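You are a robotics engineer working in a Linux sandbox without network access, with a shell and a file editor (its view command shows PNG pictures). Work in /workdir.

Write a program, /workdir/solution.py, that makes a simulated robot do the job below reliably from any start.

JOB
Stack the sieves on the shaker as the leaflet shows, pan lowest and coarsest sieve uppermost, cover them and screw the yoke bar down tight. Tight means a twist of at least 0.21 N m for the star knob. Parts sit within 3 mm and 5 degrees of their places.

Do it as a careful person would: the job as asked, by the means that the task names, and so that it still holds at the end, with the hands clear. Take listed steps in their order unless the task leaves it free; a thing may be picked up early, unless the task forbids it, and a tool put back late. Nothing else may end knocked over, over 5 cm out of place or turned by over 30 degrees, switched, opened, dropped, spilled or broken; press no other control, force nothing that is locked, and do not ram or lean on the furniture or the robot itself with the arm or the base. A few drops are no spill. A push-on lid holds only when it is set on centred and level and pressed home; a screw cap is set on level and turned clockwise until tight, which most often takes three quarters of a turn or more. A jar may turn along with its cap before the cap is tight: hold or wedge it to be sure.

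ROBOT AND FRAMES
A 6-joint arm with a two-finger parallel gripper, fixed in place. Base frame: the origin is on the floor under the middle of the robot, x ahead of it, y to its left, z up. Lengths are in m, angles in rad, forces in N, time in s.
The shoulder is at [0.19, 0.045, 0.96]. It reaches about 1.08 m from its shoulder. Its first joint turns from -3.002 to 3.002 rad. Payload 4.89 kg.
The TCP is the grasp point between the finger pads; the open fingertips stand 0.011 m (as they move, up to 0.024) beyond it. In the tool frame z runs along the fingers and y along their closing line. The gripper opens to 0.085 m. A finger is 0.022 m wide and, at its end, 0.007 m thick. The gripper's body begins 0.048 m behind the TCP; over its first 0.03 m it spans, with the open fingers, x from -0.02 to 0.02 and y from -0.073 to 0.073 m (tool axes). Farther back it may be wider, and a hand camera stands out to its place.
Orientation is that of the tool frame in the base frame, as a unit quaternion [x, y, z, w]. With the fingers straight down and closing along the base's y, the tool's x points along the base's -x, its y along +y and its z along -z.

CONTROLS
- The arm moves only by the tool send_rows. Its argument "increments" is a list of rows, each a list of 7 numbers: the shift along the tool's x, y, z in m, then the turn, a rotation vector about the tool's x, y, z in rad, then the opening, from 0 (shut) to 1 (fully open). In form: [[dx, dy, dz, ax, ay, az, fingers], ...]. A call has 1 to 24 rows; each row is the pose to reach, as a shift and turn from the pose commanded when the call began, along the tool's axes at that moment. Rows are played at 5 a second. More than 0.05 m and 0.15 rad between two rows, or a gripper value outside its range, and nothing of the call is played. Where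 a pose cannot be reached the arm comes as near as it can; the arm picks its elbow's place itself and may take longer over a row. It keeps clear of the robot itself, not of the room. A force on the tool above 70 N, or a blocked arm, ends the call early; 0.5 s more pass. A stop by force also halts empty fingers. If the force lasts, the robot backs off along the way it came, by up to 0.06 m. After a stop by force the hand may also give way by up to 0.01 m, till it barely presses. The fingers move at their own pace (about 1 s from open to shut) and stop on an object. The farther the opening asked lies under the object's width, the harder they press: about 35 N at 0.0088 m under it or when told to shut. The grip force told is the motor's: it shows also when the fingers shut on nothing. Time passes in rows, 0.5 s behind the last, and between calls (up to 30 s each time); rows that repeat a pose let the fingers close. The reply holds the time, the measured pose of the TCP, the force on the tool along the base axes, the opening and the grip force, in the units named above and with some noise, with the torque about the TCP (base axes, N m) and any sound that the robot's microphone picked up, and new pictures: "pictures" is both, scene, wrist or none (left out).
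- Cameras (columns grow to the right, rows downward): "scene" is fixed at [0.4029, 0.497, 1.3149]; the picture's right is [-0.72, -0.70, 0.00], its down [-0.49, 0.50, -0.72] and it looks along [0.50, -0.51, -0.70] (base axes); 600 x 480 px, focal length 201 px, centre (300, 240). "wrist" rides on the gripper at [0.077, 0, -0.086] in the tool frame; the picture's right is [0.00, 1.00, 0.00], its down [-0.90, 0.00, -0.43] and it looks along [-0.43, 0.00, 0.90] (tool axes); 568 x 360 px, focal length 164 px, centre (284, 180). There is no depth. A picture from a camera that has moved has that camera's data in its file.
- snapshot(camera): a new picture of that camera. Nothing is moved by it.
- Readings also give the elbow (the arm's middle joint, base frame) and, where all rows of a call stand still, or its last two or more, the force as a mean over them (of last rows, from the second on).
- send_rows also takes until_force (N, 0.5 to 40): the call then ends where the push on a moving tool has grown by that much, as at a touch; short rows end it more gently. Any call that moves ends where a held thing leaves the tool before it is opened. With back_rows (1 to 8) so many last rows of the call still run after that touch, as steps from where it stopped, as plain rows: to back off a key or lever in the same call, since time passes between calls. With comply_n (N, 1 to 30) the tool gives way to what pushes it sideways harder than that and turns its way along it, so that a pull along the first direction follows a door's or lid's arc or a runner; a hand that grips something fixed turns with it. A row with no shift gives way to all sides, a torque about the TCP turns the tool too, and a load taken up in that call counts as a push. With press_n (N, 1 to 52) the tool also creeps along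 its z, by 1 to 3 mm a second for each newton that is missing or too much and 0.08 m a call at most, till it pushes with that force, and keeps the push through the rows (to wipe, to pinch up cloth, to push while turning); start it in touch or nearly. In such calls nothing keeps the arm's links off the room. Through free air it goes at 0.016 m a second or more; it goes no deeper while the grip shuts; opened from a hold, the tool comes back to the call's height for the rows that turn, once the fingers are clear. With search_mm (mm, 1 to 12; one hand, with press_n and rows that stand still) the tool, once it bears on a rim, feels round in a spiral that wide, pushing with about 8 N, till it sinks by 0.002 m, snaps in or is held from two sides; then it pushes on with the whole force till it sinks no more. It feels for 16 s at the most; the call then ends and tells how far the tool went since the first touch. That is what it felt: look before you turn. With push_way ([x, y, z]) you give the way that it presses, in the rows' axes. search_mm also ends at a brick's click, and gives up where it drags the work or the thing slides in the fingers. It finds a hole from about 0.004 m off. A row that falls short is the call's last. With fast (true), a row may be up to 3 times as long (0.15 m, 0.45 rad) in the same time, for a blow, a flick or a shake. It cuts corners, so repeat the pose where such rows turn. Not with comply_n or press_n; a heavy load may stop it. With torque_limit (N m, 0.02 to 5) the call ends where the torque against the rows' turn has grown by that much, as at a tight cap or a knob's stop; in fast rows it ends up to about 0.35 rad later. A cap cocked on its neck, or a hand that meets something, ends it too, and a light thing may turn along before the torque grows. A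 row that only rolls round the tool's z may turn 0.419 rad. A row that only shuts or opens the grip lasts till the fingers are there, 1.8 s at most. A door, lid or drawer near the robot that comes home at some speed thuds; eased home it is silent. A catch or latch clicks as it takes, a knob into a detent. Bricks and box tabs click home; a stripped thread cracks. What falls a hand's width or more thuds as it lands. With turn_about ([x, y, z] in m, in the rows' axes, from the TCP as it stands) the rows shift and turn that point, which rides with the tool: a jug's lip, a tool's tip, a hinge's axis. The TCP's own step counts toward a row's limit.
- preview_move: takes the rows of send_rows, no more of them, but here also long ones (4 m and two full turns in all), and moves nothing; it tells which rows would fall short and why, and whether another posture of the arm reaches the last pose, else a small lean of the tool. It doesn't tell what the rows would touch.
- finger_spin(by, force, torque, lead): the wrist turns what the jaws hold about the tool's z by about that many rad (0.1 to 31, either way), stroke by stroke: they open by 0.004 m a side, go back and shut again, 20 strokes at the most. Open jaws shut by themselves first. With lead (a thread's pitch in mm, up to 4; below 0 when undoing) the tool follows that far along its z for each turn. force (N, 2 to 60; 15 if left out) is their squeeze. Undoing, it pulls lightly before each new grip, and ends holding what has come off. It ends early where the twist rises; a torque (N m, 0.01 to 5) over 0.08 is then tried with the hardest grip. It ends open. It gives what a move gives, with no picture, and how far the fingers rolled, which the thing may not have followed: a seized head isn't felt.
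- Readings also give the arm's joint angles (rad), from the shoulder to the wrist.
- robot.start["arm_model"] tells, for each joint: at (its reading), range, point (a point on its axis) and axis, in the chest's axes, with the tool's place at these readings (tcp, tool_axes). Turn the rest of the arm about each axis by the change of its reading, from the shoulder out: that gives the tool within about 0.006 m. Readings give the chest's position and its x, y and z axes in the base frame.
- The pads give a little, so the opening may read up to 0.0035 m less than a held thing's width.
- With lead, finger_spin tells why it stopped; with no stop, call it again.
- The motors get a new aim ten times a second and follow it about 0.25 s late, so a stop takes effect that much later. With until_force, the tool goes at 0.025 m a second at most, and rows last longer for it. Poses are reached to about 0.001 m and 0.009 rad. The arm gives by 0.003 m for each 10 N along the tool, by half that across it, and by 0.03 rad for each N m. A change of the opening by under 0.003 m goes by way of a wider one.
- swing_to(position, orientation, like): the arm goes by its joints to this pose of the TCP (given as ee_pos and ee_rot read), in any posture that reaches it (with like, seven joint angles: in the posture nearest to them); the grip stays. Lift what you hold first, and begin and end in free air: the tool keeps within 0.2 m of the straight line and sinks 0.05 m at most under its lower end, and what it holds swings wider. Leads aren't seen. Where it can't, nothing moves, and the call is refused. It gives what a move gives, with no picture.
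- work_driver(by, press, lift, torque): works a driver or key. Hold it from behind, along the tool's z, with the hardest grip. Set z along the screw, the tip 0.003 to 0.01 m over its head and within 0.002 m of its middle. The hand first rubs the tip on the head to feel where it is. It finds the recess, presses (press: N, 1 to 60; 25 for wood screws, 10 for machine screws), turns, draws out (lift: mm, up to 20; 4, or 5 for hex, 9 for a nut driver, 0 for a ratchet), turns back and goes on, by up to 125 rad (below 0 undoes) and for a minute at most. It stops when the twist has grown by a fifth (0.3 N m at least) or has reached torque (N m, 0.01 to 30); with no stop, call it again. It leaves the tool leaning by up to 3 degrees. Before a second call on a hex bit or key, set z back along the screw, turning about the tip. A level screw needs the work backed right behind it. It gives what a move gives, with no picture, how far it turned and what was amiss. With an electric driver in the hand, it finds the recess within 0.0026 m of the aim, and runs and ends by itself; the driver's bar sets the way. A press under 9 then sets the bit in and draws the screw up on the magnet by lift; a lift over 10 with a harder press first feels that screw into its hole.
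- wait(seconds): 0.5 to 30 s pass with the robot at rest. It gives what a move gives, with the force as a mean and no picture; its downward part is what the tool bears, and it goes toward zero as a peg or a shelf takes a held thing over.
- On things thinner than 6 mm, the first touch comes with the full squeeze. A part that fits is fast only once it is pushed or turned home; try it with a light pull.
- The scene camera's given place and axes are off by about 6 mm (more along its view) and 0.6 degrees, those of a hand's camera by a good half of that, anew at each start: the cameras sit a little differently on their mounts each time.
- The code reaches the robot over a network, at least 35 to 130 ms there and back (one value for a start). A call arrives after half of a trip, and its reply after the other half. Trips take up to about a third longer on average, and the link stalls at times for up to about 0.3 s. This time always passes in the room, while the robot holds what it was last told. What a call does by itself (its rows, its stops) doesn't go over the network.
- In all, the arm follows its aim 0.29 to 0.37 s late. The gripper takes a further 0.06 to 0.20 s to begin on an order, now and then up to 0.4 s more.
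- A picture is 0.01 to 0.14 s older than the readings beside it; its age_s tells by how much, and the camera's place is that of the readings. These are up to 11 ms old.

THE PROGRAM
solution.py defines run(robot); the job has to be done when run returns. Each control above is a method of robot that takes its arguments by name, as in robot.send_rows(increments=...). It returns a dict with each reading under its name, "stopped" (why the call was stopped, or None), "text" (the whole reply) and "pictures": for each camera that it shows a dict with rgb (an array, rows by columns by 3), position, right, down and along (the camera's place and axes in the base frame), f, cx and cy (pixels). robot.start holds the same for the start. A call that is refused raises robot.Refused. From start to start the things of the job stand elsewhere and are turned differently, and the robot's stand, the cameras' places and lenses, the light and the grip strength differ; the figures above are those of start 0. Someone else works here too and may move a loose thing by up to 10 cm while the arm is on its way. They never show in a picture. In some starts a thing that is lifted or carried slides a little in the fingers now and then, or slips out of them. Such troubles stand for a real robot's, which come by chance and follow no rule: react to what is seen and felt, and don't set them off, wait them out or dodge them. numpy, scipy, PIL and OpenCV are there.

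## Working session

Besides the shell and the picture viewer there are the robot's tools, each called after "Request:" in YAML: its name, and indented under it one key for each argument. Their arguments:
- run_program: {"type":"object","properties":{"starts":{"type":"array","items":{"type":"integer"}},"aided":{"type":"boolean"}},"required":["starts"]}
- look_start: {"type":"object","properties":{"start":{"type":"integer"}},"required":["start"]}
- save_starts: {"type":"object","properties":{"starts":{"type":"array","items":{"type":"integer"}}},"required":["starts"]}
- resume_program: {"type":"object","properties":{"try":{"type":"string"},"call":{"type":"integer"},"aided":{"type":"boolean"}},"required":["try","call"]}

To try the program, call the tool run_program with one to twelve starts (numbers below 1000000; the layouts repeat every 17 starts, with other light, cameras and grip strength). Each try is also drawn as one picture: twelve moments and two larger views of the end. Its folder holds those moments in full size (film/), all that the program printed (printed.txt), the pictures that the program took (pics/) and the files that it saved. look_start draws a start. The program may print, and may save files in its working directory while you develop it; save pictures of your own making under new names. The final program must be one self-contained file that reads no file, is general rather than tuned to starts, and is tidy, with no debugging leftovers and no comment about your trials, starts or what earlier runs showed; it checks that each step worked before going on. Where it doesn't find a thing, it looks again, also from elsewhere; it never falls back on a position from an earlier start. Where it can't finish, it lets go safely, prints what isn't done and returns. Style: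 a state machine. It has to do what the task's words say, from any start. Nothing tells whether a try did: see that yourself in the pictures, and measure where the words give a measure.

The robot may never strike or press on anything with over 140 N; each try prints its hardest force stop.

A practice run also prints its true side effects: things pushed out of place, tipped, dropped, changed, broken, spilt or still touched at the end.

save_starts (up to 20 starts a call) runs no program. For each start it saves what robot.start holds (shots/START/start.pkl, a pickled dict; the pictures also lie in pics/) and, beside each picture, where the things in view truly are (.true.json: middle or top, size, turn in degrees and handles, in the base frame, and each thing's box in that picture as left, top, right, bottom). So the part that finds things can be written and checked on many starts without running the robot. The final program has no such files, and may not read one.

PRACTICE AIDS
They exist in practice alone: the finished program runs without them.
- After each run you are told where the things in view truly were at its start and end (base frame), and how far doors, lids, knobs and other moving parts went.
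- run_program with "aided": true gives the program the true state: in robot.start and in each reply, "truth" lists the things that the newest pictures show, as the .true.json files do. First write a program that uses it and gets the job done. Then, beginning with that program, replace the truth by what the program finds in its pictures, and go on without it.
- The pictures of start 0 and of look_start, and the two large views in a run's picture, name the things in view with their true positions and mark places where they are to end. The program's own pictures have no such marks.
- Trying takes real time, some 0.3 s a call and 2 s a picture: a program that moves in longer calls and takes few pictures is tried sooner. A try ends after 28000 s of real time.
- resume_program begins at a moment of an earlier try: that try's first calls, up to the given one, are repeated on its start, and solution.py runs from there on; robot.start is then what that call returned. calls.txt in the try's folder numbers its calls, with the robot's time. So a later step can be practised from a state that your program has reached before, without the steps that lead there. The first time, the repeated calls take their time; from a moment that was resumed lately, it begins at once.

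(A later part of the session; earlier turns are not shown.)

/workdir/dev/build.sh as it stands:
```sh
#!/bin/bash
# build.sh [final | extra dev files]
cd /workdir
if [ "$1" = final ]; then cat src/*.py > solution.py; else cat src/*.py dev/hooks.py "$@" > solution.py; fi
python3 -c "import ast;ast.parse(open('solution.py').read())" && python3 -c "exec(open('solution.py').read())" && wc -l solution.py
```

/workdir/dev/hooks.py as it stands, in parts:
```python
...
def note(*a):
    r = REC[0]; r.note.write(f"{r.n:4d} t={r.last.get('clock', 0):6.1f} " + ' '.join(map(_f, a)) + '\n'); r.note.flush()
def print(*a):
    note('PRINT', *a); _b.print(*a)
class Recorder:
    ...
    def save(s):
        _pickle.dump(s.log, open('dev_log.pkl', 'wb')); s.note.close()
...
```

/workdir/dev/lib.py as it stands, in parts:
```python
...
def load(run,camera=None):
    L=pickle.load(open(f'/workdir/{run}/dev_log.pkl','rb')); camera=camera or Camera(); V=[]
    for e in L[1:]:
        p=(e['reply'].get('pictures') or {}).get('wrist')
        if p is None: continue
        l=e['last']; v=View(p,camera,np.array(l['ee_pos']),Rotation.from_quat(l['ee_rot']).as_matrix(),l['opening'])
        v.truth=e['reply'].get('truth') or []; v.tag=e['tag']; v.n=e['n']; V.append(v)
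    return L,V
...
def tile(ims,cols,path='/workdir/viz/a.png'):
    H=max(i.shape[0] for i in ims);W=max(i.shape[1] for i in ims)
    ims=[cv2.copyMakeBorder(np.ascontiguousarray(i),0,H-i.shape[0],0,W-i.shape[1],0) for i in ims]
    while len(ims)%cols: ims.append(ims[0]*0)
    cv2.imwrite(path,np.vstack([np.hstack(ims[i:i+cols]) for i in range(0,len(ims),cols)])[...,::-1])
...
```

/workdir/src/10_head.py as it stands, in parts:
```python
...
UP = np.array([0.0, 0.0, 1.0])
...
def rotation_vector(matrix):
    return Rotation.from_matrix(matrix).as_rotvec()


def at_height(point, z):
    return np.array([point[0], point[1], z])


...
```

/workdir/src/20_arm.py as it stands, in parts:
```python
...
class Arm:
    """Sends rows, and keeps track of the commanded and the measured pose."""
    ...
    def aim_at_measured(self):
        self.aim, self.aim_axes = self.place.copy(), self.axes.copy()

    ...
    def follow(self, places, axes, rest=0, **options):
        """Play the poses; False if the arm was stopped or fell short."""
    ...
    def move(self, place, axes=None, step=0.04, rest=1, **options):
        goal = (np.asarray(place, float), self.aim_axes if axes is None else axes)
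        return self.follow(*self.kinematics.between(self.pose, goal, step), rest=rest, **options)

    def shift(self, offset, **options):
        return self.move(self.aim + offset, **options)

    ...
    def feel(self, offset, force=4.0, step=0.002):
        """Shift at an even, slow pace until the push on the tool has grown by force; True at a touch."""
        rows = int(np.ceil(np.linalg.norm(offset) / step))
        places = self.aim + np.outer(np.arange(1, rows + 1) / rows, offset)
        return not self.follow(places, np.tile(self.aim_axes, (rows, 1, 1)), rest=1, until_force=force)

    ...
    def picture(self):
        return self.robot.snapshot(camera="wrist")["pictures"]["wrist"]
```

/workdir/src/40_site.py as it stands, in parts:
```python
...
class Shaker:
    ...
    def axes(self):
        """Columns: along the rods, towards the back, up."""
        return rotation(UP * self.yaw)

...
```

Request:
run_program:
  starts: [1]
  aided: true

```text
start 1: the program ran to its end; ended at 179 s after 141 calls; force stops 0; side effects: none; picture: runs/013_start1/film.png
truly, at the start (base frame, m): catch pan middle [0.85, -0.13, 0.757], turned -96.0 degrees; dust sieve middle [0.473, 0.332, 0.757], turned -41.0 degrees; sand sieve middle [0.945, 0.036, 0.757], turned 54.0 degrees; grit sieve middle [0.304, 0.262, 0.757], turned -104.0 degrees; gravel sieve middle [0.581, 0.021, 0.757], turned -52.0 degrees; sieve cover middle [0.426, 0.204, 0.755], turned -121.0 degrees; yoke bar middle [0.744, 0.044, 0.748], turned 40.0 degrees; star knob middle [0.345, 0.357, 0.749], turned 25.0 degrees; star knob middle [0.38, 0.525, 0.749], turned -45.0 degrees
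truly, at the end (base frame, m): catch pan middle [0.85, -0.13, 0.757], turned -96.0 degrees; dust sieve middle [0.473, 0.332, 0.757], turned -41.0 degrees; sand sieve middle [0.945, 0.036, 0.757], turned 54.0 degrees; grit sieve middle [0.304, 0.262, 0.757], turned -104.0 degrees; gravel sieve middle [0.581, 0.021, 0.757], turned -52.0 degrees; sieve cover middle [0.426, 0.204, 0.755], turned -121.0 degrees; yoke bar middle [0.744, 0.044, 0.748], turned 40.0 degrees; star knob middle [0.345, 0.357, 0.749], turned 25.0 degrees; star knob middle [0.38, 0.525, 0.749], turned -45.0 degrees
```

```bash
cd /workdir && cat > /tmp/a.py <<'EOF'
exec(open('/workdir/dev/lib.py').read())
O=pickle.load(open('/workdir/runs/013_start1/small.pkl','rb'))
P=O[0][1]; q0=O[0][5]
for tag,aim,AA,p,A,q,c in O:
    print(tag,((aim-P)*1e3).round(1).tolist(),'err',((p-aim)*1e3).round(1).tolist(),(rotation_vector(A@AA.T)*1e3).round().astype(int).tolist(),((q-q0)*1e3).round().astype(int)[[0,1,3,4,5,6]].tolist())
EOF
python3 /tmp/a.py | tr -d ',' 
```

```text
start [0.0 0.0 0.0] err [-0.5 0.1 -0.5] [1 4 0] [0 0 0 0 0 0]
rest [0.0 0.0 0.0] err [-0.5 0.2 -0.4] [-1 4 0] [0 0 0 0 -1 0]
rest [0.0 0.0 0.0] err [-0.5 0.2 -0.5] [1 4 0] [0 0 0 0 -1 0]
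rest [0.0 0.0 0.0] err [-0.5 0.2 -0.5] [1 4 0] [0 0 0 0 -1 0]
x [0.3 0.0 0.0] err [0.2 -0.2 -0.5] [1 4 0] [0 2 -4 0 -1 0]
x [0.6 0.0 0.0] err [-0.1 -0.2 -0.4] [1 4 0] [0 2 -4 0 -1 0]
x [0.9 0.0 0.0] err [-0.4 -0.2 -0.5] [1 4 0] [0 2 -4 0 -1 0]
x [1.2 0.0 0.0] err [-0.4 0.6 -0.6] [1 4 0] [2 2 -4 -2 0 2]
x [1.5 0.0 0.0] err [0.2 0.0 -0.7] [1 4 0] [2 5 -7 -2 -1 2]
x [1.8 0.0 0.0] err [-0.1 0.0 -0.7] [1 4 0] [2 5 -7 -2 -1 2]
x [2.1 0.0 0.0] err [-0.4 0.0 -0.7] [1 4 0] [2 5 -7 -2 -1 2]
x [2.4 0.0 0.0] err [-0.7 0.0 -0.7] [1 4 0] [2 5 -7 -2 -1 2]
x [2.1 0.0 0.0] err [-0.4 0.0 -0.7] [1 4 0] [2 5 -7 -2 -1 2]
x [1.8 0.0 0.0] err [-0.1 -0.1 0.5] [1 4 0] [2 3 -9 -4 -1 2]
x [1.5 0.0 0.0] err [0.2 -0.1 0.4] [1 4 0] [2 3 -9 -4 -1 2]
x [1.2 0.0 0.0] err [0.0 -0.8 0.5] [1 4 0] [0 3 -7 -4 -1 0]
x [0.9 0.0 0.0] err [0.3 -0.8 0.5] [1 4 0] [0 3 -7 -4 -1 0]
x [0.6 0.0 0.0] err [-0.2 -0.2 0.5] [-1 4 0] [0 0 -5 -4 -1 0]
x [0.3 0.0 0.0] err [0.1 -0.2 0.5] [1 4 0] [0 2 -5 -4 -1 0]
x [0.0 0.0 0.0] err [-0.4 0.3 -0.6] [-1 4 0] [0 0 0 0 -1 0]
x [-0.3 0.0 0.0] err [-0.1 0.3 -0.6] [1 4 0] [0 0 0 0 -1 0]
x [-0.6 0.0 0.0] err [-0.7 0.9 -0.6] [-1 4 0] [0 -4 2 0 -1 2]
x [-0.9 0.0 0.0] err [-0.7 0.0 -0.6] [1 4 0] [-2 -4 3 0 -1 0]
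x [-1.2 0.0 0.0] err [-0.0 0.0 0.4] [1 4 0] [-2 -2 0 -2 -1 0]
x [-1.5 0.0 0.0] err [0.3 0.0 0.3] [1 4 0] [-2 -2 0 -2 -1 0]
x [-1.8 0.0 0.0] err [-0.7 -0.4 -0.3] [-1 4 0] [-3 -5 5 1 -1 -2]
x [-2.1 0.0 0.0] err [-0.6 1.1 -0.6] [-1 4 0] [0 -7 7 1 0 0]
x [-2.4 0.0 0.0] err [-0.6 0.1 -0.5] [-1 4 0] [-2 -7 7 1 -1 -2]
x [-2.1 0.0 0.0] err [0.1 0.5 0.5] [0 6 0] [0 -5 2 -2 0 0]
x [-1.8 0.0 0.0] err [-0.2 0.5 0.5] [1 4 0] [-2 -5 2 -2 -1 0]
x [-1.5 0.0 0.0] err [-0.5 0.5 0.5] [1 4 0] [-2 -5 2 -2 -1 0]
x [-1.2 0.0 0.0] err [-0.8 0.4 -0.4] [1 4 0] [-2 -4 3 0 -1 0]
x [-0.9 0.0 0.0] err [-0.0 -0.2 -0.7] [1 4 0] [-2 -2 2 0 -1 0]
x [-0.6 0.0 0.0] err [-0.3 -0.2 -0.6] [1 4 0] [-2 -2 2 0 -1 0]
x [-0.3 0.0 0.0] err [-0.6 -0.2 -0.6] [1 4 0] [-2 -2 2 0 -1 0]
x [0.0 0.0 0.0] err [-0.9 -0.2 -0.6] [1 4 0] [-2 -2 2 0 -1 0]
y [0.0 0.3 0.0] err [-0.4 0.2 0.5] [1 4 0] [0 -2 -2 -4 0 2]
y [0.0 0.6 0.0] err [-0.4 -0.1 0.5] [1 4 0] [0 -2 -2 -4 -1 2]
y [0.0 0.9 0.0] err [0.0 0.5 0.4] [1 4 0] [2 -2 -4 -4 0 4]
y [0.0 1.2 0.0] err [0.0 0.2 0.4] [1 4 0] [2 -2 -4 -4 -1 4]
y [0.0 1.5 0.0] err [0.0 -0.1 0.4] [1 4 0] [2 -2 -4 -4 -1 4]
y [0.0 1.8 0.0] err [0.0 -0.4 0.4] [1 4 0] [2 -2 -4 -4 -1 4]
y [0.0 2.1 0.0] err [0.0 -0.7 0.4] [1 4 0] [2 -2 -4 -4 -1 4]
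y [0.0 2.4 0.0] err [0.5 -0.1 0.6] [1 4 0] [4 0 -4 -4 0 5]
y [0.0 2.1 0.0] err [-0.1 -0.5 0.6] [1 4 0] [2 -2 -2 -4 -1 4]
y [0.0 1.8 0.0] err [0.7 -1.1 0.5] [1 4 0] [2 2 -5 -4 -1 2]
y [0.0 1.5 0.0] err [0.7 -0.7 0.5] [1 4 0] [2 2 -5 -4 -1 4]
y [0.0 1.2 0.0] err [0.7 -0.4 0.5] [1 4 0] [2 2 -5 -4 -1 2]
y [0.0 0.9 0.0] err [0.3 -0.7 -0.5] [1 4 0] [0 2 -2 0 -1 0]
y [0.0 0.6 0.0] err [0.3 -0.4 -0.5] [1 4 0] [0 2 -2 0 -1 2]
y [0.0 0.3 0.0] err [0.3 -0.1 -0.5] [1 4 0] [0 2 -2 0 -1 0]
y [0.0 0.0 0.0] err [0.3 0.2 -0.5] [1 4 0] [0 2 -2 0 -1 0]
y [0.0 -0.3 0.0] err [-0.5 -0.7 0.6] [-1 4 0] [-2 -2 -4 -4 -1 -2]
y [0.0 -0.6 0.0] err [-0.4 -0.4 0.5] [1 4 0] [-2 0 -4 -4 -1 -2]
y [0.0 -0.9 0.0] err [-0.4 -0.1 0.6] [1 4 0] [-2 0 -4 -4 -1 -2]
y [0.0 -1.2 0.0] err [0.3 -0.3 0.5] [1 4 0] [-2 2 -5 -4 -1 -2]
y [0.0 -1.5 0.0] err [-0.6 0.8 -0.7] [-1 4 0] [-2 0 -2 0 -1 -2]
y [0.0 -1.8 0.0] err [-1.1 0.3 -0.7] [1 4 0] [-3 -2 0 0 -1 -3]
y [0.0 -2.1 0.0] err [0.0 -0.2 -0.6] [1 4 0] [-3 2 -4 0 -1 -3]
y [0.0 -2.4 0.0] err [0.0 0.1 -0.5] [1 4 0] [-3 2 -4 0 -1 -3]
y [0.0 -2.1 0.0] err [-0.3 -0.0 0.6] [1 4 0] [-3 0 -5 -4 -1 -3]
y [0.0 -1.8 0.0] err [-0.3 -0.3 0.6] [1 4 0] [-3 0 -5 -4 -1 -3]
y [0.0 -1.5 0.0] err [-0.5 0.5 0.5] [-1 4 0] [-2 -2 -4 -4 0 -2]
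y [0.0 -1.2 0.0] err [-0.3 -0.8 0.3] [1 4 0] [-3 0 -5 -4 -1 -3]
y [0.0 -0.9 0.0] err [-0.6 0.4 0.4] [-1 4 0] [-2 -2 -4 -4 0 0]
y [0.0 -0.6 0.0] err [-0.6 -0.0 0.3] [1 4 0] [-2 -2 -4 -4 -1 -2]
y [0.0 -0.3 0.0] err [-0.6 -0.3 0.4] [1 4 0] [-2 -2 -4 -4 -1 -2]
y [0.0 0.0 0.0] err [0.2 0.3 -0.6] [1 4 0] [0 0 -2 0 0 2]
z [0.0 0.0 0.3] err [0.2 0.2 -0.9] [1 4 0] [0 0 -2 0 -1 0]
z [0.0 0.0 0.6] err [1.0 -0.5 -0.2] [1 4 0] [0 2 -7 -4 -1 0]
z [0.0 0.0 0.9] err [0.1 0.2 -0.6] [-1 4 0] [0 0 -4 -4 -1 2]
z [0.0 0.0 1.2] err [0.1 0.2 -0.9] [1 4 0] [0 0 -4 -4 -1 0]
z [0.0 0.0 1.5] err [-0.5 -0.8 -0.2] [1 4 0] [-2 -2 -5 -6 -1 -2]
z [0.0 0.0 1.8] err [0.0 0.2 -0.5] [1 4 0] [0 0 -5 -6 0 2]
z [0.0 0.0 2.1] err [0.0 0.2 -0.8] [1 4 0] [0 0 -5 -6 -1 0]
z [0.0 0.0 2.4] err [0.4 -1.4 -0.1] [1 4 0] [-2 0 -9 -9 -1 -2]
z [0.0 0.0 2.1] err [0.2 -1.2 -0.7] [1 4 0] [-2 0 -7 -6 -1 -2]
z [0.0 0.0 1.8] err [0.2 -1.2 -0.3] [1 4 0] [-2 0 -7 -6 -1 -2]
z [0.0 0.0 1.5] err [0.2 -1.2 0.0] [1 4 0] [-2 0 -7 -6 -1 -2]
z [0.0 0.0 1.2] err [-0.5 -0.5 0.0] [-1 4 0] [-2 -2 -4 -6 -1 0]
z [0.0 0.0 0.9] err [-0.5 -0.5 0.3] [1 4 0] [-2 -2 -4 -6 -1 0]
z [0.0 0.0 0.6] err [-0.6 -0.5 -0.3] [1 4 0] [-2 -2 -2 -2 -1 0]
z [0.0 0.0 0.3] err [0.4 -1.2 -0.9] [1 4 0] [-2 2 -4 0 -1 -2]
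z [0.0 0.0 0.0] err [0.3 -1.2 -0.5] [1 4 0] [-2 2 -4 0 -1 -2]
z [0.0 0.0 -0.3] err [0.3 -1.2 -0.2] [1 4 0] [-2 2 -4 0 -1 -2]
z [0.0 0.0 -0.6] err [0.3 -1.2 0.1] [1 4 0] [-2 2 -4 0 -1 -2]
z [0.0 0.0 -0.9] err [0.2 0.2 -0.9] [1 4 0] [0 2 0 1 0 2]
z [0.0 0.0 -1.2] err [0.2 0.1 -0.5] [1 4 0] [0 2 0 1 -1 2]
z [0.0 0.0 -1.5] err [-1.4 -0.1 -0.2] [-1 4 0] [-2 -2 3 3 -1 0]
z [0.0 0.0 -1.8] err [-0.7 0.8 -0.9] [1 4 0] [0 0 5 5 0 2]
z [0.0 0.0 -2.1] err [-0.7 0.8 -0.5] [-1 4 0] [0 0 5 5 -1 2]
z [0.0 0.0 -2.4] err [-0.1 0.3 -0.4] [1 4 0] [0 2 2 5 -1 2]
z [0.0 0.0 -2.1] err [-0.1 0.4 -0.6] [1 4 0] [0 2 2 5 -1 2]
z [0.0 0.0 -1.8] err [-0.1 0.4 -1.0] [1 4 0] [0 2 2 5 -1 2]
z [0.0 0.0 -1.5] err [-0.1 0.4 -1.3] [1 4 0] [0 2 2 5 -1 2]
z [0.0 0.0 -1.2] err [-0.1 0.2 -0.4] [1 4 0] [0 2 0 1 -1 2]
z [0.0 0.0 -0.9] err [-0.1 0.2 0.4] [1 4 0] [0 0 -2 0 -1 2]
z [0.0 0.0 -0.6] err [-0.5 -0.7 0.0] [1 4 0] [-2 0 0 0 -1 0]
z [0.0 0.0 -0.3] err [0.7 -0.3 -0.3] [1 4 0] [0 3 -4 0 0 0]
z [0.0 0.0 0.0] err [0.7 -0.3 -0.5] [1 4 0] [0 2 -4 0 -1 0]
up [0.0 0.0 20.0] err [1.0 -0.1 0.1] [-1 4 0] [0 -11 -44 -53 -1 2]
downslow [0.0 0.0 0.0] err [-0.1 -0.1 0.5] [1 4 0] [0 -2 -4 -4 -1 0]
rest [0.0 0.0 0.0] err [-0.1 -0.1 0.5] [1 4 0] [0 -2 -4 -4 -1 0]
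up [0.0 0.0 20.0] err [0.5 -0.6 -0.3] [-1 4 0] [0 -11 -42 -51 0 0]
downslow [0.0 0.0 0.0] err [-0.3 -0.1 0.2] [1 4 0] [0 0 -2 -2 -1 0]
rest [0.0 0.0 0.0] err [-0.4 -0.3 -0.8] [1 4 0] [0 0 0 0 -1 0]
up [0.0 0.0 20.0] err [-0.1 -0.3 -0.6] [-1 4 0] [0 -12 -40 -51 0 0]
downslow [0.0 0.0 0.0] err [-0.6 -1.0 0.2] [1 4 0] [-2 0 -4 -2 -1 -2]
rest [0.0 0.0 0.0] err [-0.6 -1.0 0.2] [1 4 0] [-2 0 -4 -2 -1 -2]
out [10.0 0.0 0.0] err [0.0 -0.3 0.3] [0 6 0] [9 23 -32 -9 0 9]
back [0.0 0.0 0.0] err [0.7 -0.1 0.3] [-1 4 0] [0 2 -5 -2 -1 0]
updown [0.0 0.0 0.0] err [-0.5 -0.2 0.5] [1 4 0] [0 -2 -4 -4 -1 0]
out [7.1 7.1 0.0] err [0.2 -0.9 0.6] [0 6 0] [16 12 -19 -7 0 16]
back [0.0 0.0 0.0] err [-0.2 -0.1 0.6] [1 4 0] [0 0 -4 -4 -1 0]
updown [0.0 0.0 0.0] err [-0.1 0.6 -0.1] [1 4 0] [2 0 -2 -2 -1 2]
out [0.0 10.0 0.0] err [0.0 -0.4 -0.3] [-1 4 0] [16 -5 3 0 0 16]
back [0.0 0.0 0.0] err [0.8 -0.3 -0.2] [1 4 0] [0 2 -5 -2 -1 0]
updown [0.0 0.0 0.0] err [-0.2 0.1 0.2] [1 4 0] [0 -2 -2 -2 -1 0]
out [-7.1 7.1 0.0] err [0.1 0.2 1.0] [-1 4 0] [5 -21 19 0 0 7]
back [0.0 0.0 0.0] err [0.1 0.7 0.0] [1 4 0] [2 0 -4 -2 -1 2]
updown [0.0 0.0 0.0] err [0.0 -0.2 -0.2] [1 4 0] [0 0 -2 -2 -1 0]
out [-10.0 0.0 0.0] err [-0.1 -0.3 -0.9] [-1 4 0] [-9 -23 26 5 -1 -9]
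back [0.0 0.0 0.0] err [-1.1 0.0 0.1] [0 6 0] [0 -2 -2 -2 0 0]
updown [0.0 0.0 0.0] err [-0.2 -0.8 -0.6] [-1 4 0] [-2 0 -2 0 -1 -2]
out [-7.1 -7.1 0.0] err [-0.5 -0.1 0.4] [-1 4 0] [-17 -14 12 0 -1 -17]
back [0.0 0.0 0.0] err [-0.5 -0.4 -0.6] [0 6 0] [-2 0 0 0 0 0]
updown [0.0 0.0 0.0] err [0.6 -0.4 0.6] [1 4 0] [0 2 -5 -4 -1 0]
out [0.0 -10.0 0.0] err [0.7 -1.0 -0.3] [1 4 0] [-16 9 -12 -4 -1 -16]
back [0.0 0.0 0.0] err [0.6 -0.3 -0.4] [-2 6 0] [0 2 -4 0 0 0]
updown [0.0 0.0 0.0] err [0.0 0.1 -1.1] [1 4 0] [0 2 -2 0 -1 0]
out [7.1 -7.1 0.0] err [0.7 0.4 0.3] [1 4 0] [-3 21 -30 -9 -1 -3]
back [0.0 0.0 0.0] err [0.3 -1.3 1.4] [-1 4 0] [-2 0 -7 -6 0 -2]
updown [0.0 0.0 0.0] err [0.4 -0.3 -0.5] [1 4 0] [0 2 -4 -2 -1 0]
```

```bash
cd /workdir && sed -n '120,128p;350,362p' runs/012_start1/calls.txt | cut -c1-150; grep -n "== seat\|== carry" runs/012_start1/dev_log.txt; cat > dev/x_search.py <<'EOF'
def run(robot):
    rec = Recorder(robot)
    try: _x(rec)
    except Exception: note(_tb.format_exc()); _b.print(_tb.format_exc()[-600:])
    finally: rec.save()
def _tr(name):
    return [(t['centre'], t['tilt']) for t in REC[0].now if t['name'] == name]
def _x(robot):
    if 'arm_model' not in robot.start:
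        note('no arm model'); robot.start = dict(_pickle.load(open('/workdir/shots/1/start.pkl', 'rb')), **robot.start)
    arm = Arm(robot); arm.fingers = 0.0
    A = arm.axes; C = np.array([0.635, 0.2102, 0.0])
    home = at_height(C - A @ [0, -0.0392, 0], 0.872)
    for off in [(2, 0), (0, 2), (-2, 0), (0, -2), (3, 0), (0, 3), (-3, 0), (0, -3), (0, 0)]:
        P = home + A @ np.r_[off, 0] * 1e-3
        arm.move(arm.aim + P - arm.place)
        arm.feel(-UP * 0.018, 2.0, 0.001); z0 = arm.place.copy(); t0 = arm.reading['clock']
        ok = arm.follow(np.tile(arm.aim, (2, 1)), np.tile(arm.aim_axes, (2, 1, 1)), press_n=8.0, search_mm=4.0)
        r = arm.reading; arm.aim_at_measured()
        arm.picture()
        note('OFF', off, 'touch', z0[2], 'end', arm.place[2], ((arm.place - home) @ A * 1e3).round(1), 'dt', r['clock'] - t0, r['force'], _tr('dust sieve'), _tr('catch pan'), r['text'].split('chest axes')[-1][50:], r['stopped'])
        arm.shift(UP * (0.872 - arm.place[2]), step=0.004)
EOF
dev/build.sh dev/x_search.py; ls shots | head -3
```

```text
120 181.8 s send_rows
121 182.8 s send_rows
122 184.7 s send_rows
123 184.8 s snapshot
124 186.9 s send_rows
125 192.4 s send_rows
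126 196.1 s send_rows
127 196.1 s snapshot
128 197.7 s send_rows
350 524.4 s send_rows
351 527.7 s send_rows
352 527.8 s snapshot
353 529.0 s send_rows
354 530.1 s send_rows
355 531.2 s send_rows
356 532.3 s send_rows
357 533.4 s send_rows
358 534.4 s send_rows
359 535.5 s send_rows
360 538.0 s send_rows
361 538.0 s snapshot
362 604.4 s finger_spin
12:  33 t=  75.7 == carry pan
13:  35 t=  85.0 == seat pan
59: 124 t= 186.9 == carry dust sieve
60: 126 t= 196.1 == seat dust sieve
97: 194 t= 275.6 == carry sand sieve
107: 207 t= 298.2 == carry sand sieve
108: 209 t= 306.6 == seat sand sieve
123: 235 t= 342.6 == carry grit sieve
124: 237 t= 350.4 == seat grit sieve
139: 262 t= 385.2 == carry gravel sieve
140: 263 t= 390.6 == seat gravel sieve
155: 287 t= 424.1 == carry cover
156: 289 t= 430.5 == seat cover
171: 310 t= 462.4 == carry yoke bar
172: 312 t= 470.2 == seat yoke bar
192: 349 t= 519.2 == carry star knob
193: 351 t= 527.7 == seat star knob
212: 379 t= 727.9 == carry star knob
213: 381 t= 735.0 == seat star knob
1520 solution.py
0
1
10
```

Request:
resume_program:
  try: "012_start1"
  call: 126
  aided: true

```text
start 1: the program ran to its end; ended at 372 s after 45 calls; force stops 0; side effects: sieve is still touched; picture: runs/014_start1/film.png
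truly, at the start (base frame, m): catch pan middle [0.85, -0.13, 0.757], turned -96.0 degrees; dust sieve middle [0.473, 0.332, 0.757], turned -41.0 degrees; sand sieve middle [0.945, 0.036, 0.757], turned 54.0 degrees; grit sieve middle [0.304, 0.262, 0.757], turned -104.0 degrees; gravel sieve middle [0.581, 0.021, 0.757], turned -52.0 degrees; sieve cover middle [0.426, 0.204, 0.755], turned -121.0 degrees; yoke bar middle [0.744, 0.044, 0.748], turned 40.0 degrees; star knob middle [0.345, 0.357, 0.749], turned 25.0 degrees; star knob middle [0.38, 0.525, 0.749], turned -45.0 degrees
truly, at the end (base frame, m): catch pan middle [0.635, 0.21, 0.81], turned -123.0 degrees; dust sieve middle [0.635, 0.208, 0.857], turned -126.0 degrees; sand sieve middle [0.945, 0.036, 0.757], turned 54.0 degrees; grit sieve middle [0.304, 0.262, 0.757], turned -104.0 degrees; gravel sieve middle [0.581, 0.021, 0.757], turned -52.0 degrees; sieve cover middle [0.426, 0.204, 0.755], turned -121.0 degrees; yoke bar middle [0.744, 0.044, 0.748], turned 40.0 degrees; star knob middle [0.345, 0.357, 0.749], turned 25.0 degrees; leaflet middle [0.736, 0.39, 0.873], turned -32.0 degrees
```

```bash
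cd /workdir && grep -v "until_force" runs/014_start1/dev_log.txt | cut -c1-520
```

```text
   4 t= 218.6 OFF (2, 0) touch 0.858 end 0.856 [1.3000 -0.2000 16.0000] dt 17.300 [3.5, 1.5, 7.1] [([0.636, 0.209, 0.835], 0)] [([0.635, 0.21, 0.81], 0)] 0.0, 1.0]] None
   9 t= 243.4 OFF (0, 2) touch 0.862 end 0.855 [-0.1000 0.1000 17.2000] dt 18.100 [0.6, 4.5, 6.4] [([0.636, 0.209, 0.835], 0)] [([0.635, 0.21, 0.81], 0)] 0.0, 1.0]] None
  13 t= 258.4     send_rows {'press_n': 8.0, 'search_mm': 4.0} stopped: stopped in row 2: it sank and bears again, or is held from t sound: None [0.6690 0.2353 0.8544] 0.005 [-1.6, -1.2, 0.3] [-0.06, 0.08, 0.02] 
  14 t= 258.4 OFF (-2, 0) touch 0.862 end 0.854 [0.9000 3.0000 17.6000] dt 8.200 [-1.6, -1.2, 0.3] [([0.637, 0.212, 0.836], 1)] [([0.636, 0.211, 0.811], 1)] 0.0, 1.0]]
stopped in row 2: it sank and bears again, or is held from two sides; the commanded pose is now the measured one stopped in row 2: it sank and bears again, or is held from two sides; the commanded pose is now the measured one
  18 t= 273.2     send_rows {'press_n': 8.0, 'search_mm': 4.0} stopped: stopped in row 2: it sank and bears again, or is held from t sound: None [0.6691 0.2374 0.8542] 0.005 [-1.4, -1.1, 1.3] [-0.04, 0.05, 0.06] 
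  19 t= 273.2 OFF (0, -2) touch 0.859 end 0.854 [2.5000 4.3000 17.8000] dt 7.800 [-1.4, -1.1, 1.3] [([0.636, 0.214, 0.838], 3)] [([0.635, 0.212, 0.813], 3)] 001, 1.0]]
stopped in row 2: it sank and bears again, or is held from two sides; the commanded pose is now the measured one stopped in row 2: it sank and bears again, or is held from two sides; the commanded pose is now the measured one
  23 t= 288.0     send_rows {'press_n': 8.0, 'search_mm': 4.0} stopped: stopped in row 2: it sank and bears again, or is held from t sound: None [0.6705 0.2362 0.8537] 0.005 [-2.2, -1.4, 1.1] [0.0, 0.01, -0.05] 
  24 t= 288.0 OFF (3, 0) touch 0.857 end 0.854 [0.7000 4.7000 18.3000] dt 7.000 [-2.2, -1.4, 1.1] [([0.638, 0.212, 0.838], 4)] [([0.636, 0.211, 0.813], 4)] [-0.0002, -0.0001, 1.0]]
stopped in row 2: it sank and bears again, or is held from two sides; the commanded pose is now the measured one stopped in row 2: it sank and bears again, or is held from two sides; the commanded pose is now the measured one
  28 t= 304.1     send_rows {'press_n': 8.0, 'search_mm': 4.0} stopped: stopped in row 2: it sank and bears again, or is held from t sound: None [0.6675 0.2331 0.8536] 0.005 [0.4, 2.8, -0.7] [0.05, -0.03, -0.06] 
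  29 t= 304.1 OFF (0, 3) touch 0.858 end 0.854 [-0.1000 0.5000 18.4000] dt 8.600 [0.4, 2.8, -0.7] [([0.635, 0.21, 0.837], 2)] [([0.635, 0.21, 0.81], 0)] .0, 0.0001, 1.0]]
stopped in row 2: it sank and bears again, or is held from two sides; the commanded pose is now the measured one stopped in row 2: it sank and bears again, or is held from two sides; the commanded pose is now the measured one
  33 t= 319.1     send_rows {'press_n': 8.0, 'search_mm': 4.0} stopped: stopped in row 2: it sank and bears again, or is held from t sound: None [0.6704 0.2362 0.8532] 0.005 [-2.3, -0.3, 1.9] [0.0, 0.07, 0.01] 
  34 t= 319.1 OFF (-3, 0) touch 0.860 end 0.853 [0.8000 4.6000 18.8000] dt 8.000 [-2.3, -0.3, 1.9] [([0.637, 0.214, 0.838], 3)] [([0.636, 0.212, 0.813], 3)] 0.0, 1.0]]
stopped in row 2: it sank and bears again, or is held from two sides; the commanded pose is now the measured one stopped in row 2: it sank and bears again, or is held from two sides; the commanded pose is now the measured one
  39 t= 343.9 OFF (0, -3) touch 0.858 end 0.852 [0.6000 2.3000 20.4000] dt 17.200 [-9.2, -0.6, 10.4] [([0.635, 0.211, 0.84], 8)] [([0.636, 0.212, 0.812], 2)] 4, -0.0001, 1.0]] None
  44 t= 369.6 OFF (0, 0) touch 0.855 end 0.852 [0.4000 0.6000 20.4000] dt 17.300 [-0.1, 1.2, 5.8] [([0.634, 0.209, 0.84], 8)] [([0.635, 0.211, 0.81], 0)] 0.0, 1.0]] None
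```

```bash
cd /workdir && cat > dev/x_base.py <<'EOF'
def run(robot):
    rec = Recorder(robot)
    try:
        if 'arm_model' not in rec.start:
            rec.start = dict(_pickle.load(open('/workdir/shots/1/start.pkl', 'rb')), **rec.start)
        _x(rec)
    except Exception: note(_tb.format_exc()); _b.print(_tb.format_exc()[-600:])
    finally: rec.save()
def _tr(name):
    return [(t['centre'], t['tilt']) for t in REC[0].now if t['name'] == name]
def still(arm, n, **o):
    return arm.follow(np.tile(arm.aim, (n, 1)), np.tile(arm.aim_axes, (n, 1, 1)), **o)
EOF
cat > dev/x_map.py <<'EOF'
def _x(robot):
    arm = Arm(robot); arm.fingers = 0.0
    A = arm.axes; C = np.array([0.635, 0.2102, 0.0])
    home = at_height(C - A @ [0, -0.0392, 0], 0.872)
    def st():
        r = arm.reading
        return f"p={((arm.place - home) @ A * 1e3).round(1)[:2].tolist()} z={arm.place[2]:.4f} F={(np.array(r.get('mean force', r['force'])) @ A).round(1).tolist()} M={(np.array(r['moment']) @ A).round(2).tolist()}"
    for off in [(0, 0), (2, 0), (0, 2), (-2, 0), (0, -2), (3, 0), (0, 3), (-3, 0), (0, -3), (4.5, 0), (0, 4.5), (-4.5, 0), (0, -4.5), (0, 0)]:
        P = home + A @ np.r_[off, 0] * 1e-3
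        arm.move(arm.aim + P - arm.place, A @ arm.axes.T @ arm.aim_axes)
        arm.feel(-UP * 0.018, 2.0, 0.001); a = st(); t0 = arm.reading['clock']
        arm.picture(); ta = (_tr('dust sieve'), _tr('catch pan'))
        still(arm, 12, press_n=3.0, comply_n=1.0); arm.aim_at_measured()
        arm.picture()
        note('OFF', off, a, ta, '\n       ->', st(), _tr('dust sieve'), _tr('catch pan'), 'rot', (rotation_vector(arm.axes @ A.T) @ A).round(3).tolist(), arm.stopped)
        arm.shift(UP * (0.872 - arm.place[2]), step=0.004)
EOF
dev/build.sh dev/x_base.py dev/x_map.py
```

```text
1526 solution.py
```

Request:
resume_program:
  try: "012_start1"
  call: 126
  aided: true

```text
start 1: the program ran to its end; ended at 331 s after 84 calls; force stops 0; side effects: sieve is still touched; picture: runs/015_start1/film.png
truly, at the start (base frame, m): catch pan middle [0.85, -0.13, 0.757], turned -96.0 degrees; dust sieve middle [0.473, 0.332, 0.757], turned -41.0 degrees; sand sieve middle [0.945, 0.036, 0.757], turned 54.0 degrees; grit sieve middle [0.304, 0.262, 0.757], turned -104.0 degrees; gravel sieve middle [0.581, 0.021, 0.757], turned -52.0 degrees; sieve cover middle [0.426, 0.204, 0.755], turned -121.0 degrees; yoke bar middle [0.744, 0.044, 0.748], turned 40.0 degrees; star knob middle [0.345, 0.357, 0.749], turned 25.0 degrees; star knob middle [0.38, 0.525, 0.749], turned -45.0 degrees
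truly, at the end (base frame, m): catch pan middle [0.635, 0.211, 0.81], turned -130.0 degrees; dust sieve middle [0.635, 0.21, 0.849], turned -126.0 degrees; sand sieve middle [0.945, 0.036, 0.757], turned 54.0 degrees; grit sieve middle [0.304, 0.262, 0.757], turned -104.0 degrees; gravel sieve middle [0.581, 0.021, 0.757], turned -52.0 degrees; sieve cover middle [0.426, 0.204, 0.755], turned -121.0 degrees; yoke bar middle [0.744, 0.044, 0.748], turned 40.0 degrees; star knob middle [0.345, 0.357, 0.749], turned 25.0 degrees; leaflet middle [0.736, 0.39, 0.873], turned -32.0 degrees
```

```bash
cd /workdir && grep -v "until_force" runs/015_start1/dev_log.txt | cut -c1-320 | tr -d ','
```

```text
   5 t= 204.5 OFF (0 0) p=[0.7 0.8] z=0.8576 F=[-0.7 0.6 0.4] M=[-0.01 0.01 0.01] ([([0.636 0.211 0.835] 0)] [([0.635 0.21 0.81] 0)]) 
       -> p=[0.6 0.1] z=0.8576 F=[-0.0 0.0 -1.9] M=[0.01 0.09 0.0] [([0.635 0.21 0.836] 0)] [([0.635 0.21 0.81] 0)] rot [0.002 -0.001 0.0] None
  11 t= 215.4 OFF (2 0) p=[2.7 -0.1] z=0.8575 F=[-0.2 0.5 -1.1] M=[0.0 0.06 0.03] ([([0.634 0.212 0.835] 0)] [([0.634 0.211 0.81] 0)]) 
       -> p=[2.8 -0.1] z=0.8575 F=[0.0 0.2 -1.7] M=[-0.0 0.07 0.03] [([0.634 0.212 0.836] 0)] [([0.634 0.211 0.81] 0)] rot [0.002 -0.001 0.0] None
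  17 t= 225.1 OFF (0 2) p=[-0.3 1.2] z=0.8622 F=[0.5 -0.2 0.5] M=[-0.03 0.04 0.02] ([([0.637 0.21 0.84] 0)] [([0.636 0.211 0.81] 0)]) 
       -> p=[0.2 1.2] z=0.8576 F=[0.9 -0.6 -0.8] M=[0.01 0.06 0.04] [([0.636 0.21 0.835] 0)] [([0.636 0.211 0.81] 0)] rot [0.002 -0.001 0.0] None
  23 t= 234.6 OFF (-2 0) p=[-0.6 -0.2] z=0.8623 F=[-0.2 -0.8 1.2] M=[-0.0 0.02 0.02] ([([0.636 0.209 0.84] 0)] [([0.635 0.21 0.81] 0)]) 
       -> p=[-0.5 0.1] z=0.8576 F=[0.6 0.2 -1.1] M=[0.0 0.05 0.03] [([0.636 0.209 0.835] 0)] [([0.635 0.21 0.81] 0)] rot [0.003 0.001 0.0] None
  29 t= 244.2 OFF (0 -2) p=[0.8 -1.3] z=0.8620 F=[0.3 -0.4 0.3] M=[0.0 0.0 -0.01] ([([0.634 0.209 0.84] 0)] [([0.635 0.21 0.81] 0)]) 
       -> p=[0.9 -0.7] z=0.8574 F=[0.1 0.8 -1.1] M=[-0.01 0.04 0.01] [([0.634 0.21 0.836] 0)] [([0.635 0.21 0.811] 0)] rot [0.009 -0.0 -0.002] None
  35 t= 253.8 OFF (3 0) p=[2.8 -0.3] z=0.8622 F=[-1.2 -0.0 -1.1] M=[0.01 -0.04 -0.04] ([([0.634 0.212 0.84] 0)] [([0.634 0.211 0.811] 0)]) 
       -> p=[2.0 -0.1] z=0.8574 F=[-1.1 0.3 -0.4] M=[0.05 0.02 0.01] [([0.634 0.212 0.836] 0)] [([0.634 0.211 0.81] 0)] rot [0.002 -0.001 0.009] None
  41 t= 263.0 OFF (0 3) p=[0.9 3.2] z=0.8637 F=[-0.1 -2.0 -0.7] M=[0.04 0.0 -0.01] ([([0.637 0.212 0.842] 0)] [([0.635 0.211 0.81] 0)]) 
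       -> p=[1.2 1.4] z=0.8607 F=[0.3 -1.5 -0.9] M=[-0.01 0.0 -0.01] [([0.636 0.211 0.839] 0)] [([0.635 0.211 0.81] 0)] rot [-0.002 0.001 -0.0] None
  47 t= 272.5 OFF (-3 0) p=[-1.3 0.0] z=0.8629 F=[0.1 -0.2 0.4] M=[-0.04 0.04 0.04] ([([0.636 0.208 0.841] 0)] [([0.635 0.21 0.81] 0)]) 
       -> p=[-0.3 0.6] z=0.8585 F=[1.6 0.3 -0.4] M=[-0.02 0.01 0.0] [([0.636 0.21 0.837] 1)] [([0.635 0.21 0.81] 0)] rot [0.015 -0.006 0.003] None
  53 t= 281.8 OFF (0 -3) p=[0.7 -2.8] z=0.8645 F=[-0.7 0.8 0.6] M=[-0.06 0.01 -0.0] ([([0.633 0.209 0.842] 0)] [([0.635 0.21 0.81] 0)]) 
       -> p=[0.5 -1.4] z=0.8617 F=[-0.2 1.7 -1.0] M=[0.04 0.04 0.01] [([0.634 0.209 0.84] 1)] [([0.635 0.21 0.811] 0)] rot [0.006 -0.001 0.0] None
  59 t= 291.1 OFF (4.5 0) p=[3.7 -1.2] z=0.8640 F=[1.3 0.4 1.1] M=[-0.04 0.01 -0.01] ([([0.632 0.212 0.842] 0)] [([0.634 0.211 0.81] 0)]) 
       -> p=[2.3 -0.0] z=0.8596 F=[-1.1 0.9 -0.6] M=[-0.05 0.0 -0.02] [([0.634 0.211 0.838] 1)] [([0.634 0.211 0.81] 0)] rot [0.013 0.003 -0.003] None
  65 t= 300.1 OFF (0 4.5) p=[0.2 4.9] z=0.8654 F=[-0.5 0.2 0.5] M=[0.01 -0.04 0.01] ([([0.639 0.212 0.843] 0)] [([0.634 0.211 0.81] 0)]) 
       -> p=[0.3 4.9] z=0.8654 F=[0.0 -0.1 -1.9] M=[0.04 -0.04 0.04] [([0.639 0.212 0.843] 0)] [([0.634 0.211 0.81] 0)] rot [0.004 -0.002 -0.002] None
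  71 t= 308.6 OFF (-4.5 0) p=[-5.5 1.8] z=0.8656 F=[-0.1 0.1 -0.1] M=[0.01 0.01 -0.01] ([([0.64 0.206 0.843] 0)] [([0.634 0.211 0.81] 0)]) 
       -> p=[-6.4 2.1] z=0.8655 F=[0.5 -0.5 -1.7] M=[-0.0 -0.03 -0.01] [([0.641 0.206 0.843] 0)] [([0.634 0.211 0.81] 0)] rot [0.004 -0.002 -0.002] None
  77 t= 317.6 OFF (0 -4.5) p=[0.2 -3.2] z=0.8651 F=[0.5 0.6 1.8] M=[-0.01 -0.01 0.01] ([([0.633 0.208 0.843] 0)] [([0.634 0.211 0.81] 0)]) 
       -> p=[1.0 -2.5] z=0.8629 F=[-0.0 1.7 -1.2] M=[-0.0 -0.01 0.02] [([0.633 0.209 0.841] 1)] [([0.634 0.21 0.811] 1)] rot [0.009 -0.005 -0.003] None
  83 t= 328.4 OFF (0 0) p=[0.7 -0.4] z=0.8573 F=[-0.1 0.4 -0.1] M=[-0.01 0.0 0.01] ([([0.634 0.21 0.836] 0)] [([0.635 0.211 0.81] 0)]) 
       -> p=[0.8 -0.4] z=0.8573 F=[0.1 -0.1 -2.0] M=[0.02 0.08 -0.01] [([0.634 0.21 0.836] 0)] [([0.635 0.211 0.81] 0)] rot [-0.0 -0.0 0.004] None
```

```bash
cd /workdir && sed -n '168,192p' runs/012_start1/dev_log.txt | cut -c1-330 | sed 's/stopped: stopped in row.*sound: None//' ; cat > dev/x_map.py <<'EOF'
def _x(robot):
    arm = Arm(robot); arm.fingers = 0.0
    A = arm.axes; C = np.array([0.679, 0.167, 0.0])
    home = at_height(C, 1.010)
    def st():
        r = arm.reading
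        return f"p={((arm.place - home) @ A * 1e3).round(1)[:2].tolist()} z={arm.place[2]:.4f} F={(np.array(r.get('mean force', r['force'])) @ A).round(1).tolist()} M={(np.array(r['moment']) @ A).round(2).tolist()}"
    for off in [(0, 0), (1.2, 0), (0, 1.2), (-1.2, 0), (0, -1.2), (2.2, 0), (0, 2.2), (-2.2, 0), (0, -2.2), (3.5, 0), (0, 3.5), (0, 0)]:
        P = home + A @ np.r_[off, 0] * 1e-3
        arm.move(arm.aim + P - arm.place, A @ arm.axes.T @ arm.aim_axes)
        arm.feel(-UP * 0.018, 2.0, 0.001); a = st(); t0 = arm.reading['clock']
        still(arm, 18, press_n=4.0, comply_n=1.0); arm.aim_at_measured()
        arm.picture()
        note('OFF', off, a, '\n       ->', st(), _tr('star knob')[:1], 'rot', (rotation_vector(arm.axes @ A.T) @ A).round(3).tolist(), arm.stopped)
        arm.shift(UP * (1.010 - arm.place[2]), step=0.004)
EOF
dev/build.sh dev/x_base.py dev/x_map.py
```

```text
 307 t= 458.3     settle 1 [-0.0001 -0.0003 0.0001] 0.003
 309 t= 460.2     fit 3 q 0.538 [0.7431 0.0450 0.7400] moved(tool) [-0.0009 0.0009 -0.0000] rot [-0.0, 0.0, 0.0] truth yoke bar d=[-0.0009 0.0010 0.0000] tilt 0
 309 t= 460.2     fit 4 q 0.757 [0.7433 0.0451 0.7383] moved(tool) [-0.0002 -0.0001 0.0017] rot [0.0, -0.1, -0.0] truth yoke bar d=[-0.0007 0.0011 -0.0017] tilt 0
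 310 t= 462.4 == carry yoke bar
 312 t= 470.2 == seat yoke bar
 313 t= 470.2     fit 4 q 0.759 [0.6327 0.2110 0.9893] moved(tool) [-0.0002 -0.0008 -0.0008] rot [-0.0, 0.6, -0.0] truth yoke bar d=[-0.0003 0.0000 -0.0007] tilt 0
 320 t= 478.1     settle 5 [-0.0003 -0.0007 0.0007] 0.002
 321 t= 479.5     send_rows {'until_force': 3.0}  [0.6334 0.2125 1.0045] 0.024 [-0.5, 1.1, -1.2] [0.03, 0.0, 0.0] 
 322 t= 479.5     fit 4 q 0.811 [0.6346 0.2114 0.9763] moved(tool) [-0.0003 0.0004 0.0003] rot [-0.0, -0.1, 0.0] truth yoke bar d=[0.0006 -0.0006 -0.0017] tilt 1
 322 t= 479.5 PRINT yoke bar: not in, 0.0283 True
 324 t= 480.9     fit 4 q 0.738 [0.6334 0.2112 0.9857] moved(tool) [0.0005 -0.0001 -0.0009] rot [0.0, 0.3, -0.0] truth yoke bar d=[-0.0006 0.0002 -0.0003] tilt 1
 331 t= 488.8     settle 5 [0.0014 -0.0004 -0.0004] 0.009
 332 t= 493.8     send_rows {'until_force': 3.0}  [0.6329 0.2115 0.9775] 0.024 [0.7, 0.2, -1.6] [0.01, 0.01, 0.04] 
 333 t= 493.8     fit 4 q 0.704 [0.6334 0.2113 0.9495] moved(tool) [0.0002 0.0006 0.0010] rot [-0.0, -0.7, -0.0] truth yoke bar d=[-0.0006 0.0003 -0.0015] tilt 0
 335 t= 497.2 == inspect yoke bar
 336 t= 497.2     fit 3 q 0.688 [0.6340 0.2101 0.9500] moved(tool) [-0.0002 -0.0009 0.0000] rot [-0.0, -0.0, -0.1] truth yoke bar d=[-0.0000 0.0001 0.0000] tilt 0
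 336 t= 497.2 == choose star knob
 336 t= 497.2 == approach star knob
 340 t= 507.0     fit 2 q 0.950 [0.3448 0.3570 0.7400] moved(tool) [-0.0000 0.0002 0.0000] rot [0.0, 0.0, 0.0] truth star knob d=[-0.0002 0.0000 0.0000] tilt 0
 340 t= 507.0 == grasp star knob
 342 t= 509.4     settle 1 [0.0000 0.0004 0.0000] 0.000
 346 t= 515.1     settle 3 [-0.0007 -0.0009 0.0005] 0.002
 348 t= 517.0     fit 2 q 0.617 [0.3437 0.3581 0.7400] moved(tool) [0.0004 0.0015 -0.0000] rot [0.0, 0.0, 0.0] truth star knob d=[-0.0013 0.0001 0.0000] tilt 0
 348 t= 517.0     fit 4 q 0.983 [0.3477 0.3603 0.7341] moved(tool) [-0.0046 -0.0000 0.0059] rot [0.0, 0.5, -0.0] truth star knob d=[0.0027 0.0023 -0.0059] tilt 0
 349 t= 519.2 == carry star knob
1525 solution.py
```

Request:
resume_program:
  try: "012_start1"
  call: 351
  aided: true

```text
start 1: the program ran to its end; ended at 648 s after 60 calls; force stops 0; side effects: shaker nut is still touched; picture: runs/016_start1/film.png
truly, at the start (base frame, m): catch pan middle [0.85, -0.13, 0.757], turned -96.0 degrees; dust sieve middle [0.473, 0.332, 0.757], turned -41.0 degrees; sand sieve middle [0.945, 0.036, 0.757], turned 54.0 degrees; grit sieve middle [0.304, 0.262, 0.757], turned -104.0 degrees; gravel sieve middle [0.581, 0.021, 0.757], turned -52.0 degrees; sieve cover middle [0.426, 0.204, 0.755], turned -121.0 degrees; yoke bar middle [0.744, 0.044, 0.748], turned 40.0 degrees; star knob middle [0.345, 0.357, 0.749], turned 25.0 degrees; star knob middle [0.38, 0.525, 0.749], turned -45.0 degrees
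truly, at the end (base frame, m): catch pan middle [0.635, 0.21, 0.81], turned -133.0 degrees; dust sieve middle [0.636, 0.21, 0.835], turned -126.0 degrees; sand sieve middle [0.635, 0.21, 0.86], turned -5.0 degrees; grit sieve middle [0.634, 0.21, 0.885], turned -15.0 degrees; gravel sieve middle [0.634, 0.21, 0.91], turned -89.0 degrees; sieve cover middle [0.633, 0.211, 0.934], turned -150.0 degrees; yoke bar middle [0.634, 0.21, 0.958], turned -45.0 degrees; star knob middle [0.678, 0.167, 0.991], turned -4.0 degrees; leaflet middle [0.736, 0.39, 0.873], turned -32.0 degrees
```

```bash
cd /workdir && grep -v "until_force" runs/016_start1/dev_log.txt | cut -c1-320 | tr -d ','
```

```text
   4 t= 535.8 OFF (0 0) p=[-0.2 0.2] z=1.0003 F=[-0.5 0.1 -0.3] M=[-0.04 0.03 -0.01] 
       -> p=[-0.1 0.2] z=1.0003 F=[0.5 0.1 -3.9] M=[-0.01 -0.0 -0.04] [([0.679 0.167 0.983] 0)] rot [0.0 -0.002 0.0] None
   9 t= 545.9 OFF (1.2 0) p=[0.8 0.3] z=1.0032 F=[-1.1 0.1 -1.0] M=[-0.02 -0.0 0.04] 
       -> p=[-0.2 0.1] z=1.0002 F=[-0.5 -0.0 -3.4] M=[-0.05 0.06 -0.04] [([0.679 0.167 0.983] 0)] rot [0.0 -0.002 0.0] None
  14 t= 556.0 OFF (0 1.2) p=[-0.0 0.7] z=1.0023 F=[-0.7 -0.9 0.2] M=[0.0 -0.01 -0.01] 
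       -> p=[-0.2 0.2] z=1.0000 F=[0.7 -0.7 -3.4] M=[0.05 0.03 -0.01] [([0.679 0.167 0.983] 0)] rot [-0.0 0.002 -0.0] None
  19 t= 566.4 OFF (-1.2 0) p=[-0.3 -0.1] z=0.9999 F=[2.6 1.8 3.0] M=[-0.03 -0.01 0.01] 
       -> p=[-0.6 -0.3] z=0.9998 F=[1.4 0.5 -3.8] M=[-0.07 0.05 0.02] [([0.679 0.167 0.983] 0)] rot [-0.002 0.002 -0.0] None
  24 t= 576.4 OFF (0 -1.2) p=[0.9 -0.9] z=1.0030 F=[-0.6 0.3 -0.7] M=[0.01 -0.04 0.02] 
       -> p=[-0.2 0.1] z=0.9996 F=[-0.3 0.1 -2.9] M=[-0.02 0.01 0.02] [([0.679 0.167 0.983] 0)] rot [0.0 -0.002 0.0] None
  29 t= 586.4 OFF (2.2 0) p=[0.9 0.2] z=1.0027 F=[-0.3 -1.2 0.2] M=[0.06 0.01 -0.01] 
       -> p=[0.0 0.2] z=0.9995 F=[-0.6 0.1 -3.2] M=[-0.02 0.03 -0.04] [([0.679 0.167 0.983] 0)] rot [0.002 0.0 -0.0] None
  34 t= 596.5 OFF (0 2.2) p=[-0.4 2.6] z=1.0039 F=[0.1 -0.4 -0.4] M=[-0.0 -0.0 -0.01] 
       -> p=[-0.6 2.5] z=1.0039 F=[0.3 0.1 -3.5] M=[0.02 0.01 -0.01] [([0.679 0.169 0.987] 0)] rot [0.002 0.0 -0.0] None
  39 t= 606.2 OFF (-2.2 0) p=[-1.3 -0.2] z=1.0031 F=[-0.4 -0.1 0.2] M=[0.03 0.01 -0.01] 
       -> p=[0.1 0.2] z=0.9996 F=[1.5 -0.0 -3.0] M=[-0.02 0.04 -0.0] [([0.679 0.167 0.983] 0)] rot [-0.006 -0.004 0.0] None
  44 t= 616.2 OFF (0 -2.2) p=[0.1 -1.6] z=1.0030 F=[-1.3 0.4 -0.4] M=[0.01 0.01 -0.01] 
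       -> p=[-0.1 0.0] z=0.9997 F=[0.5 1.1 -3.2] M=[0.03 0.0 -0.0] [([0.679 0.167 0.983] 0)] rot [-0.004 0.004 -0.0] None
  49 t= 626.3 OFF (3.5 0) p=[3.9 0.5] z=1.0038 F=[-0.2 0.7 -0.4] M=[-0.02 0.03 0.03] 
       -> p=[3.4 0.8] z=1.0038 F=[0.7 -0.1 -3.7] M=[0.0 -0.01 -0.01] [([0.675 0.167 0.987] 0)] rot [-0.002 -0.002 0.0] None
  54 t= 635.9 OFF (0 3.5) p=[-0.4 4.2] z=1.0037 F=[-0.2 -0.9 0.1] M=[-0.01 0.01 -0.04] 
       -> p=[0.2 4.8] z=1.0036 F=[0.0 -0.1 -3.8] M=[0.07 0.03 -0.02] [([0.678 0.172 0.987] 0)] rot [-0.002 -0.0 0.0] None
  59 t= 645.6 OFF (0 0) p=[-0.6 -0.2] z=1.0021 F=[0.0 0.6 -0.2] M=[-0.01 0.01 -0.02] 
       -> p=[-0.3 0.1] z=0.9995 F=[1.2 0.1 -3.5] M=[-0.04 0.04 -0.05] [([0.679 0.167 0.983] 0)] rot [-0.002 0.004 -0.0] None
```

```bash
cd /workdir && cat > dev/x_map.py <<'EOF'
def _x(robot):
    arm = Arm(robot); arm.fingers = 0.0
    A = arm.axes; C = np.array([0.6336, 0.2113, 0.0])
    home = at_height(C, 1.011)
    def st():
        r = arm.reading
        return f"p={((arm.place - home) @ A * 1e3).round(1)[:2].tolist()} z={arm.place[2]:.4f} F={(np.array(r.get('mean force', r['force'])) @ A).round(1).tolist()} M={(np.array(r['moment']) @ A).round(2).tolist()}"
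    for off in [(0, 0), (1.2, 0), (0, 1.2), (-1.2, 0), (0, -1.2), (2.2, 0), (0, 2.2), (-2.2, 0), (0, -2.2), (3.5, 0), (0, 3.5), (0, 0)]:
        P = home + A @ np.r_[off, 0] * 1e-3
        arm.move(arm.aim + P - arm.place, A @ arm.axes.T @ arm.aim_axes)
        arm.feel(-UP * 0.04, 2.0, 0.001); a = st(); t0 = arm.reading['clock']
        still(arm, 18, press_n=4.0, comply_n=1.0); arm.aim_at_measured()
        arm.picture()
        note('OFF', off, a, '\n       ->', st(), _tr('yoke bar')[:1], 'rot', (rotation_vector(arm.axes @ A.T) @ A).round(3).tolist(), arm.stopped)
        arm.shift(UP * (1.011 - arm.place[2]), step=0.004)
EOF
dev/build.sh dev/x_base.py dev/x_map.py
```

```text
1525 solution.py
```

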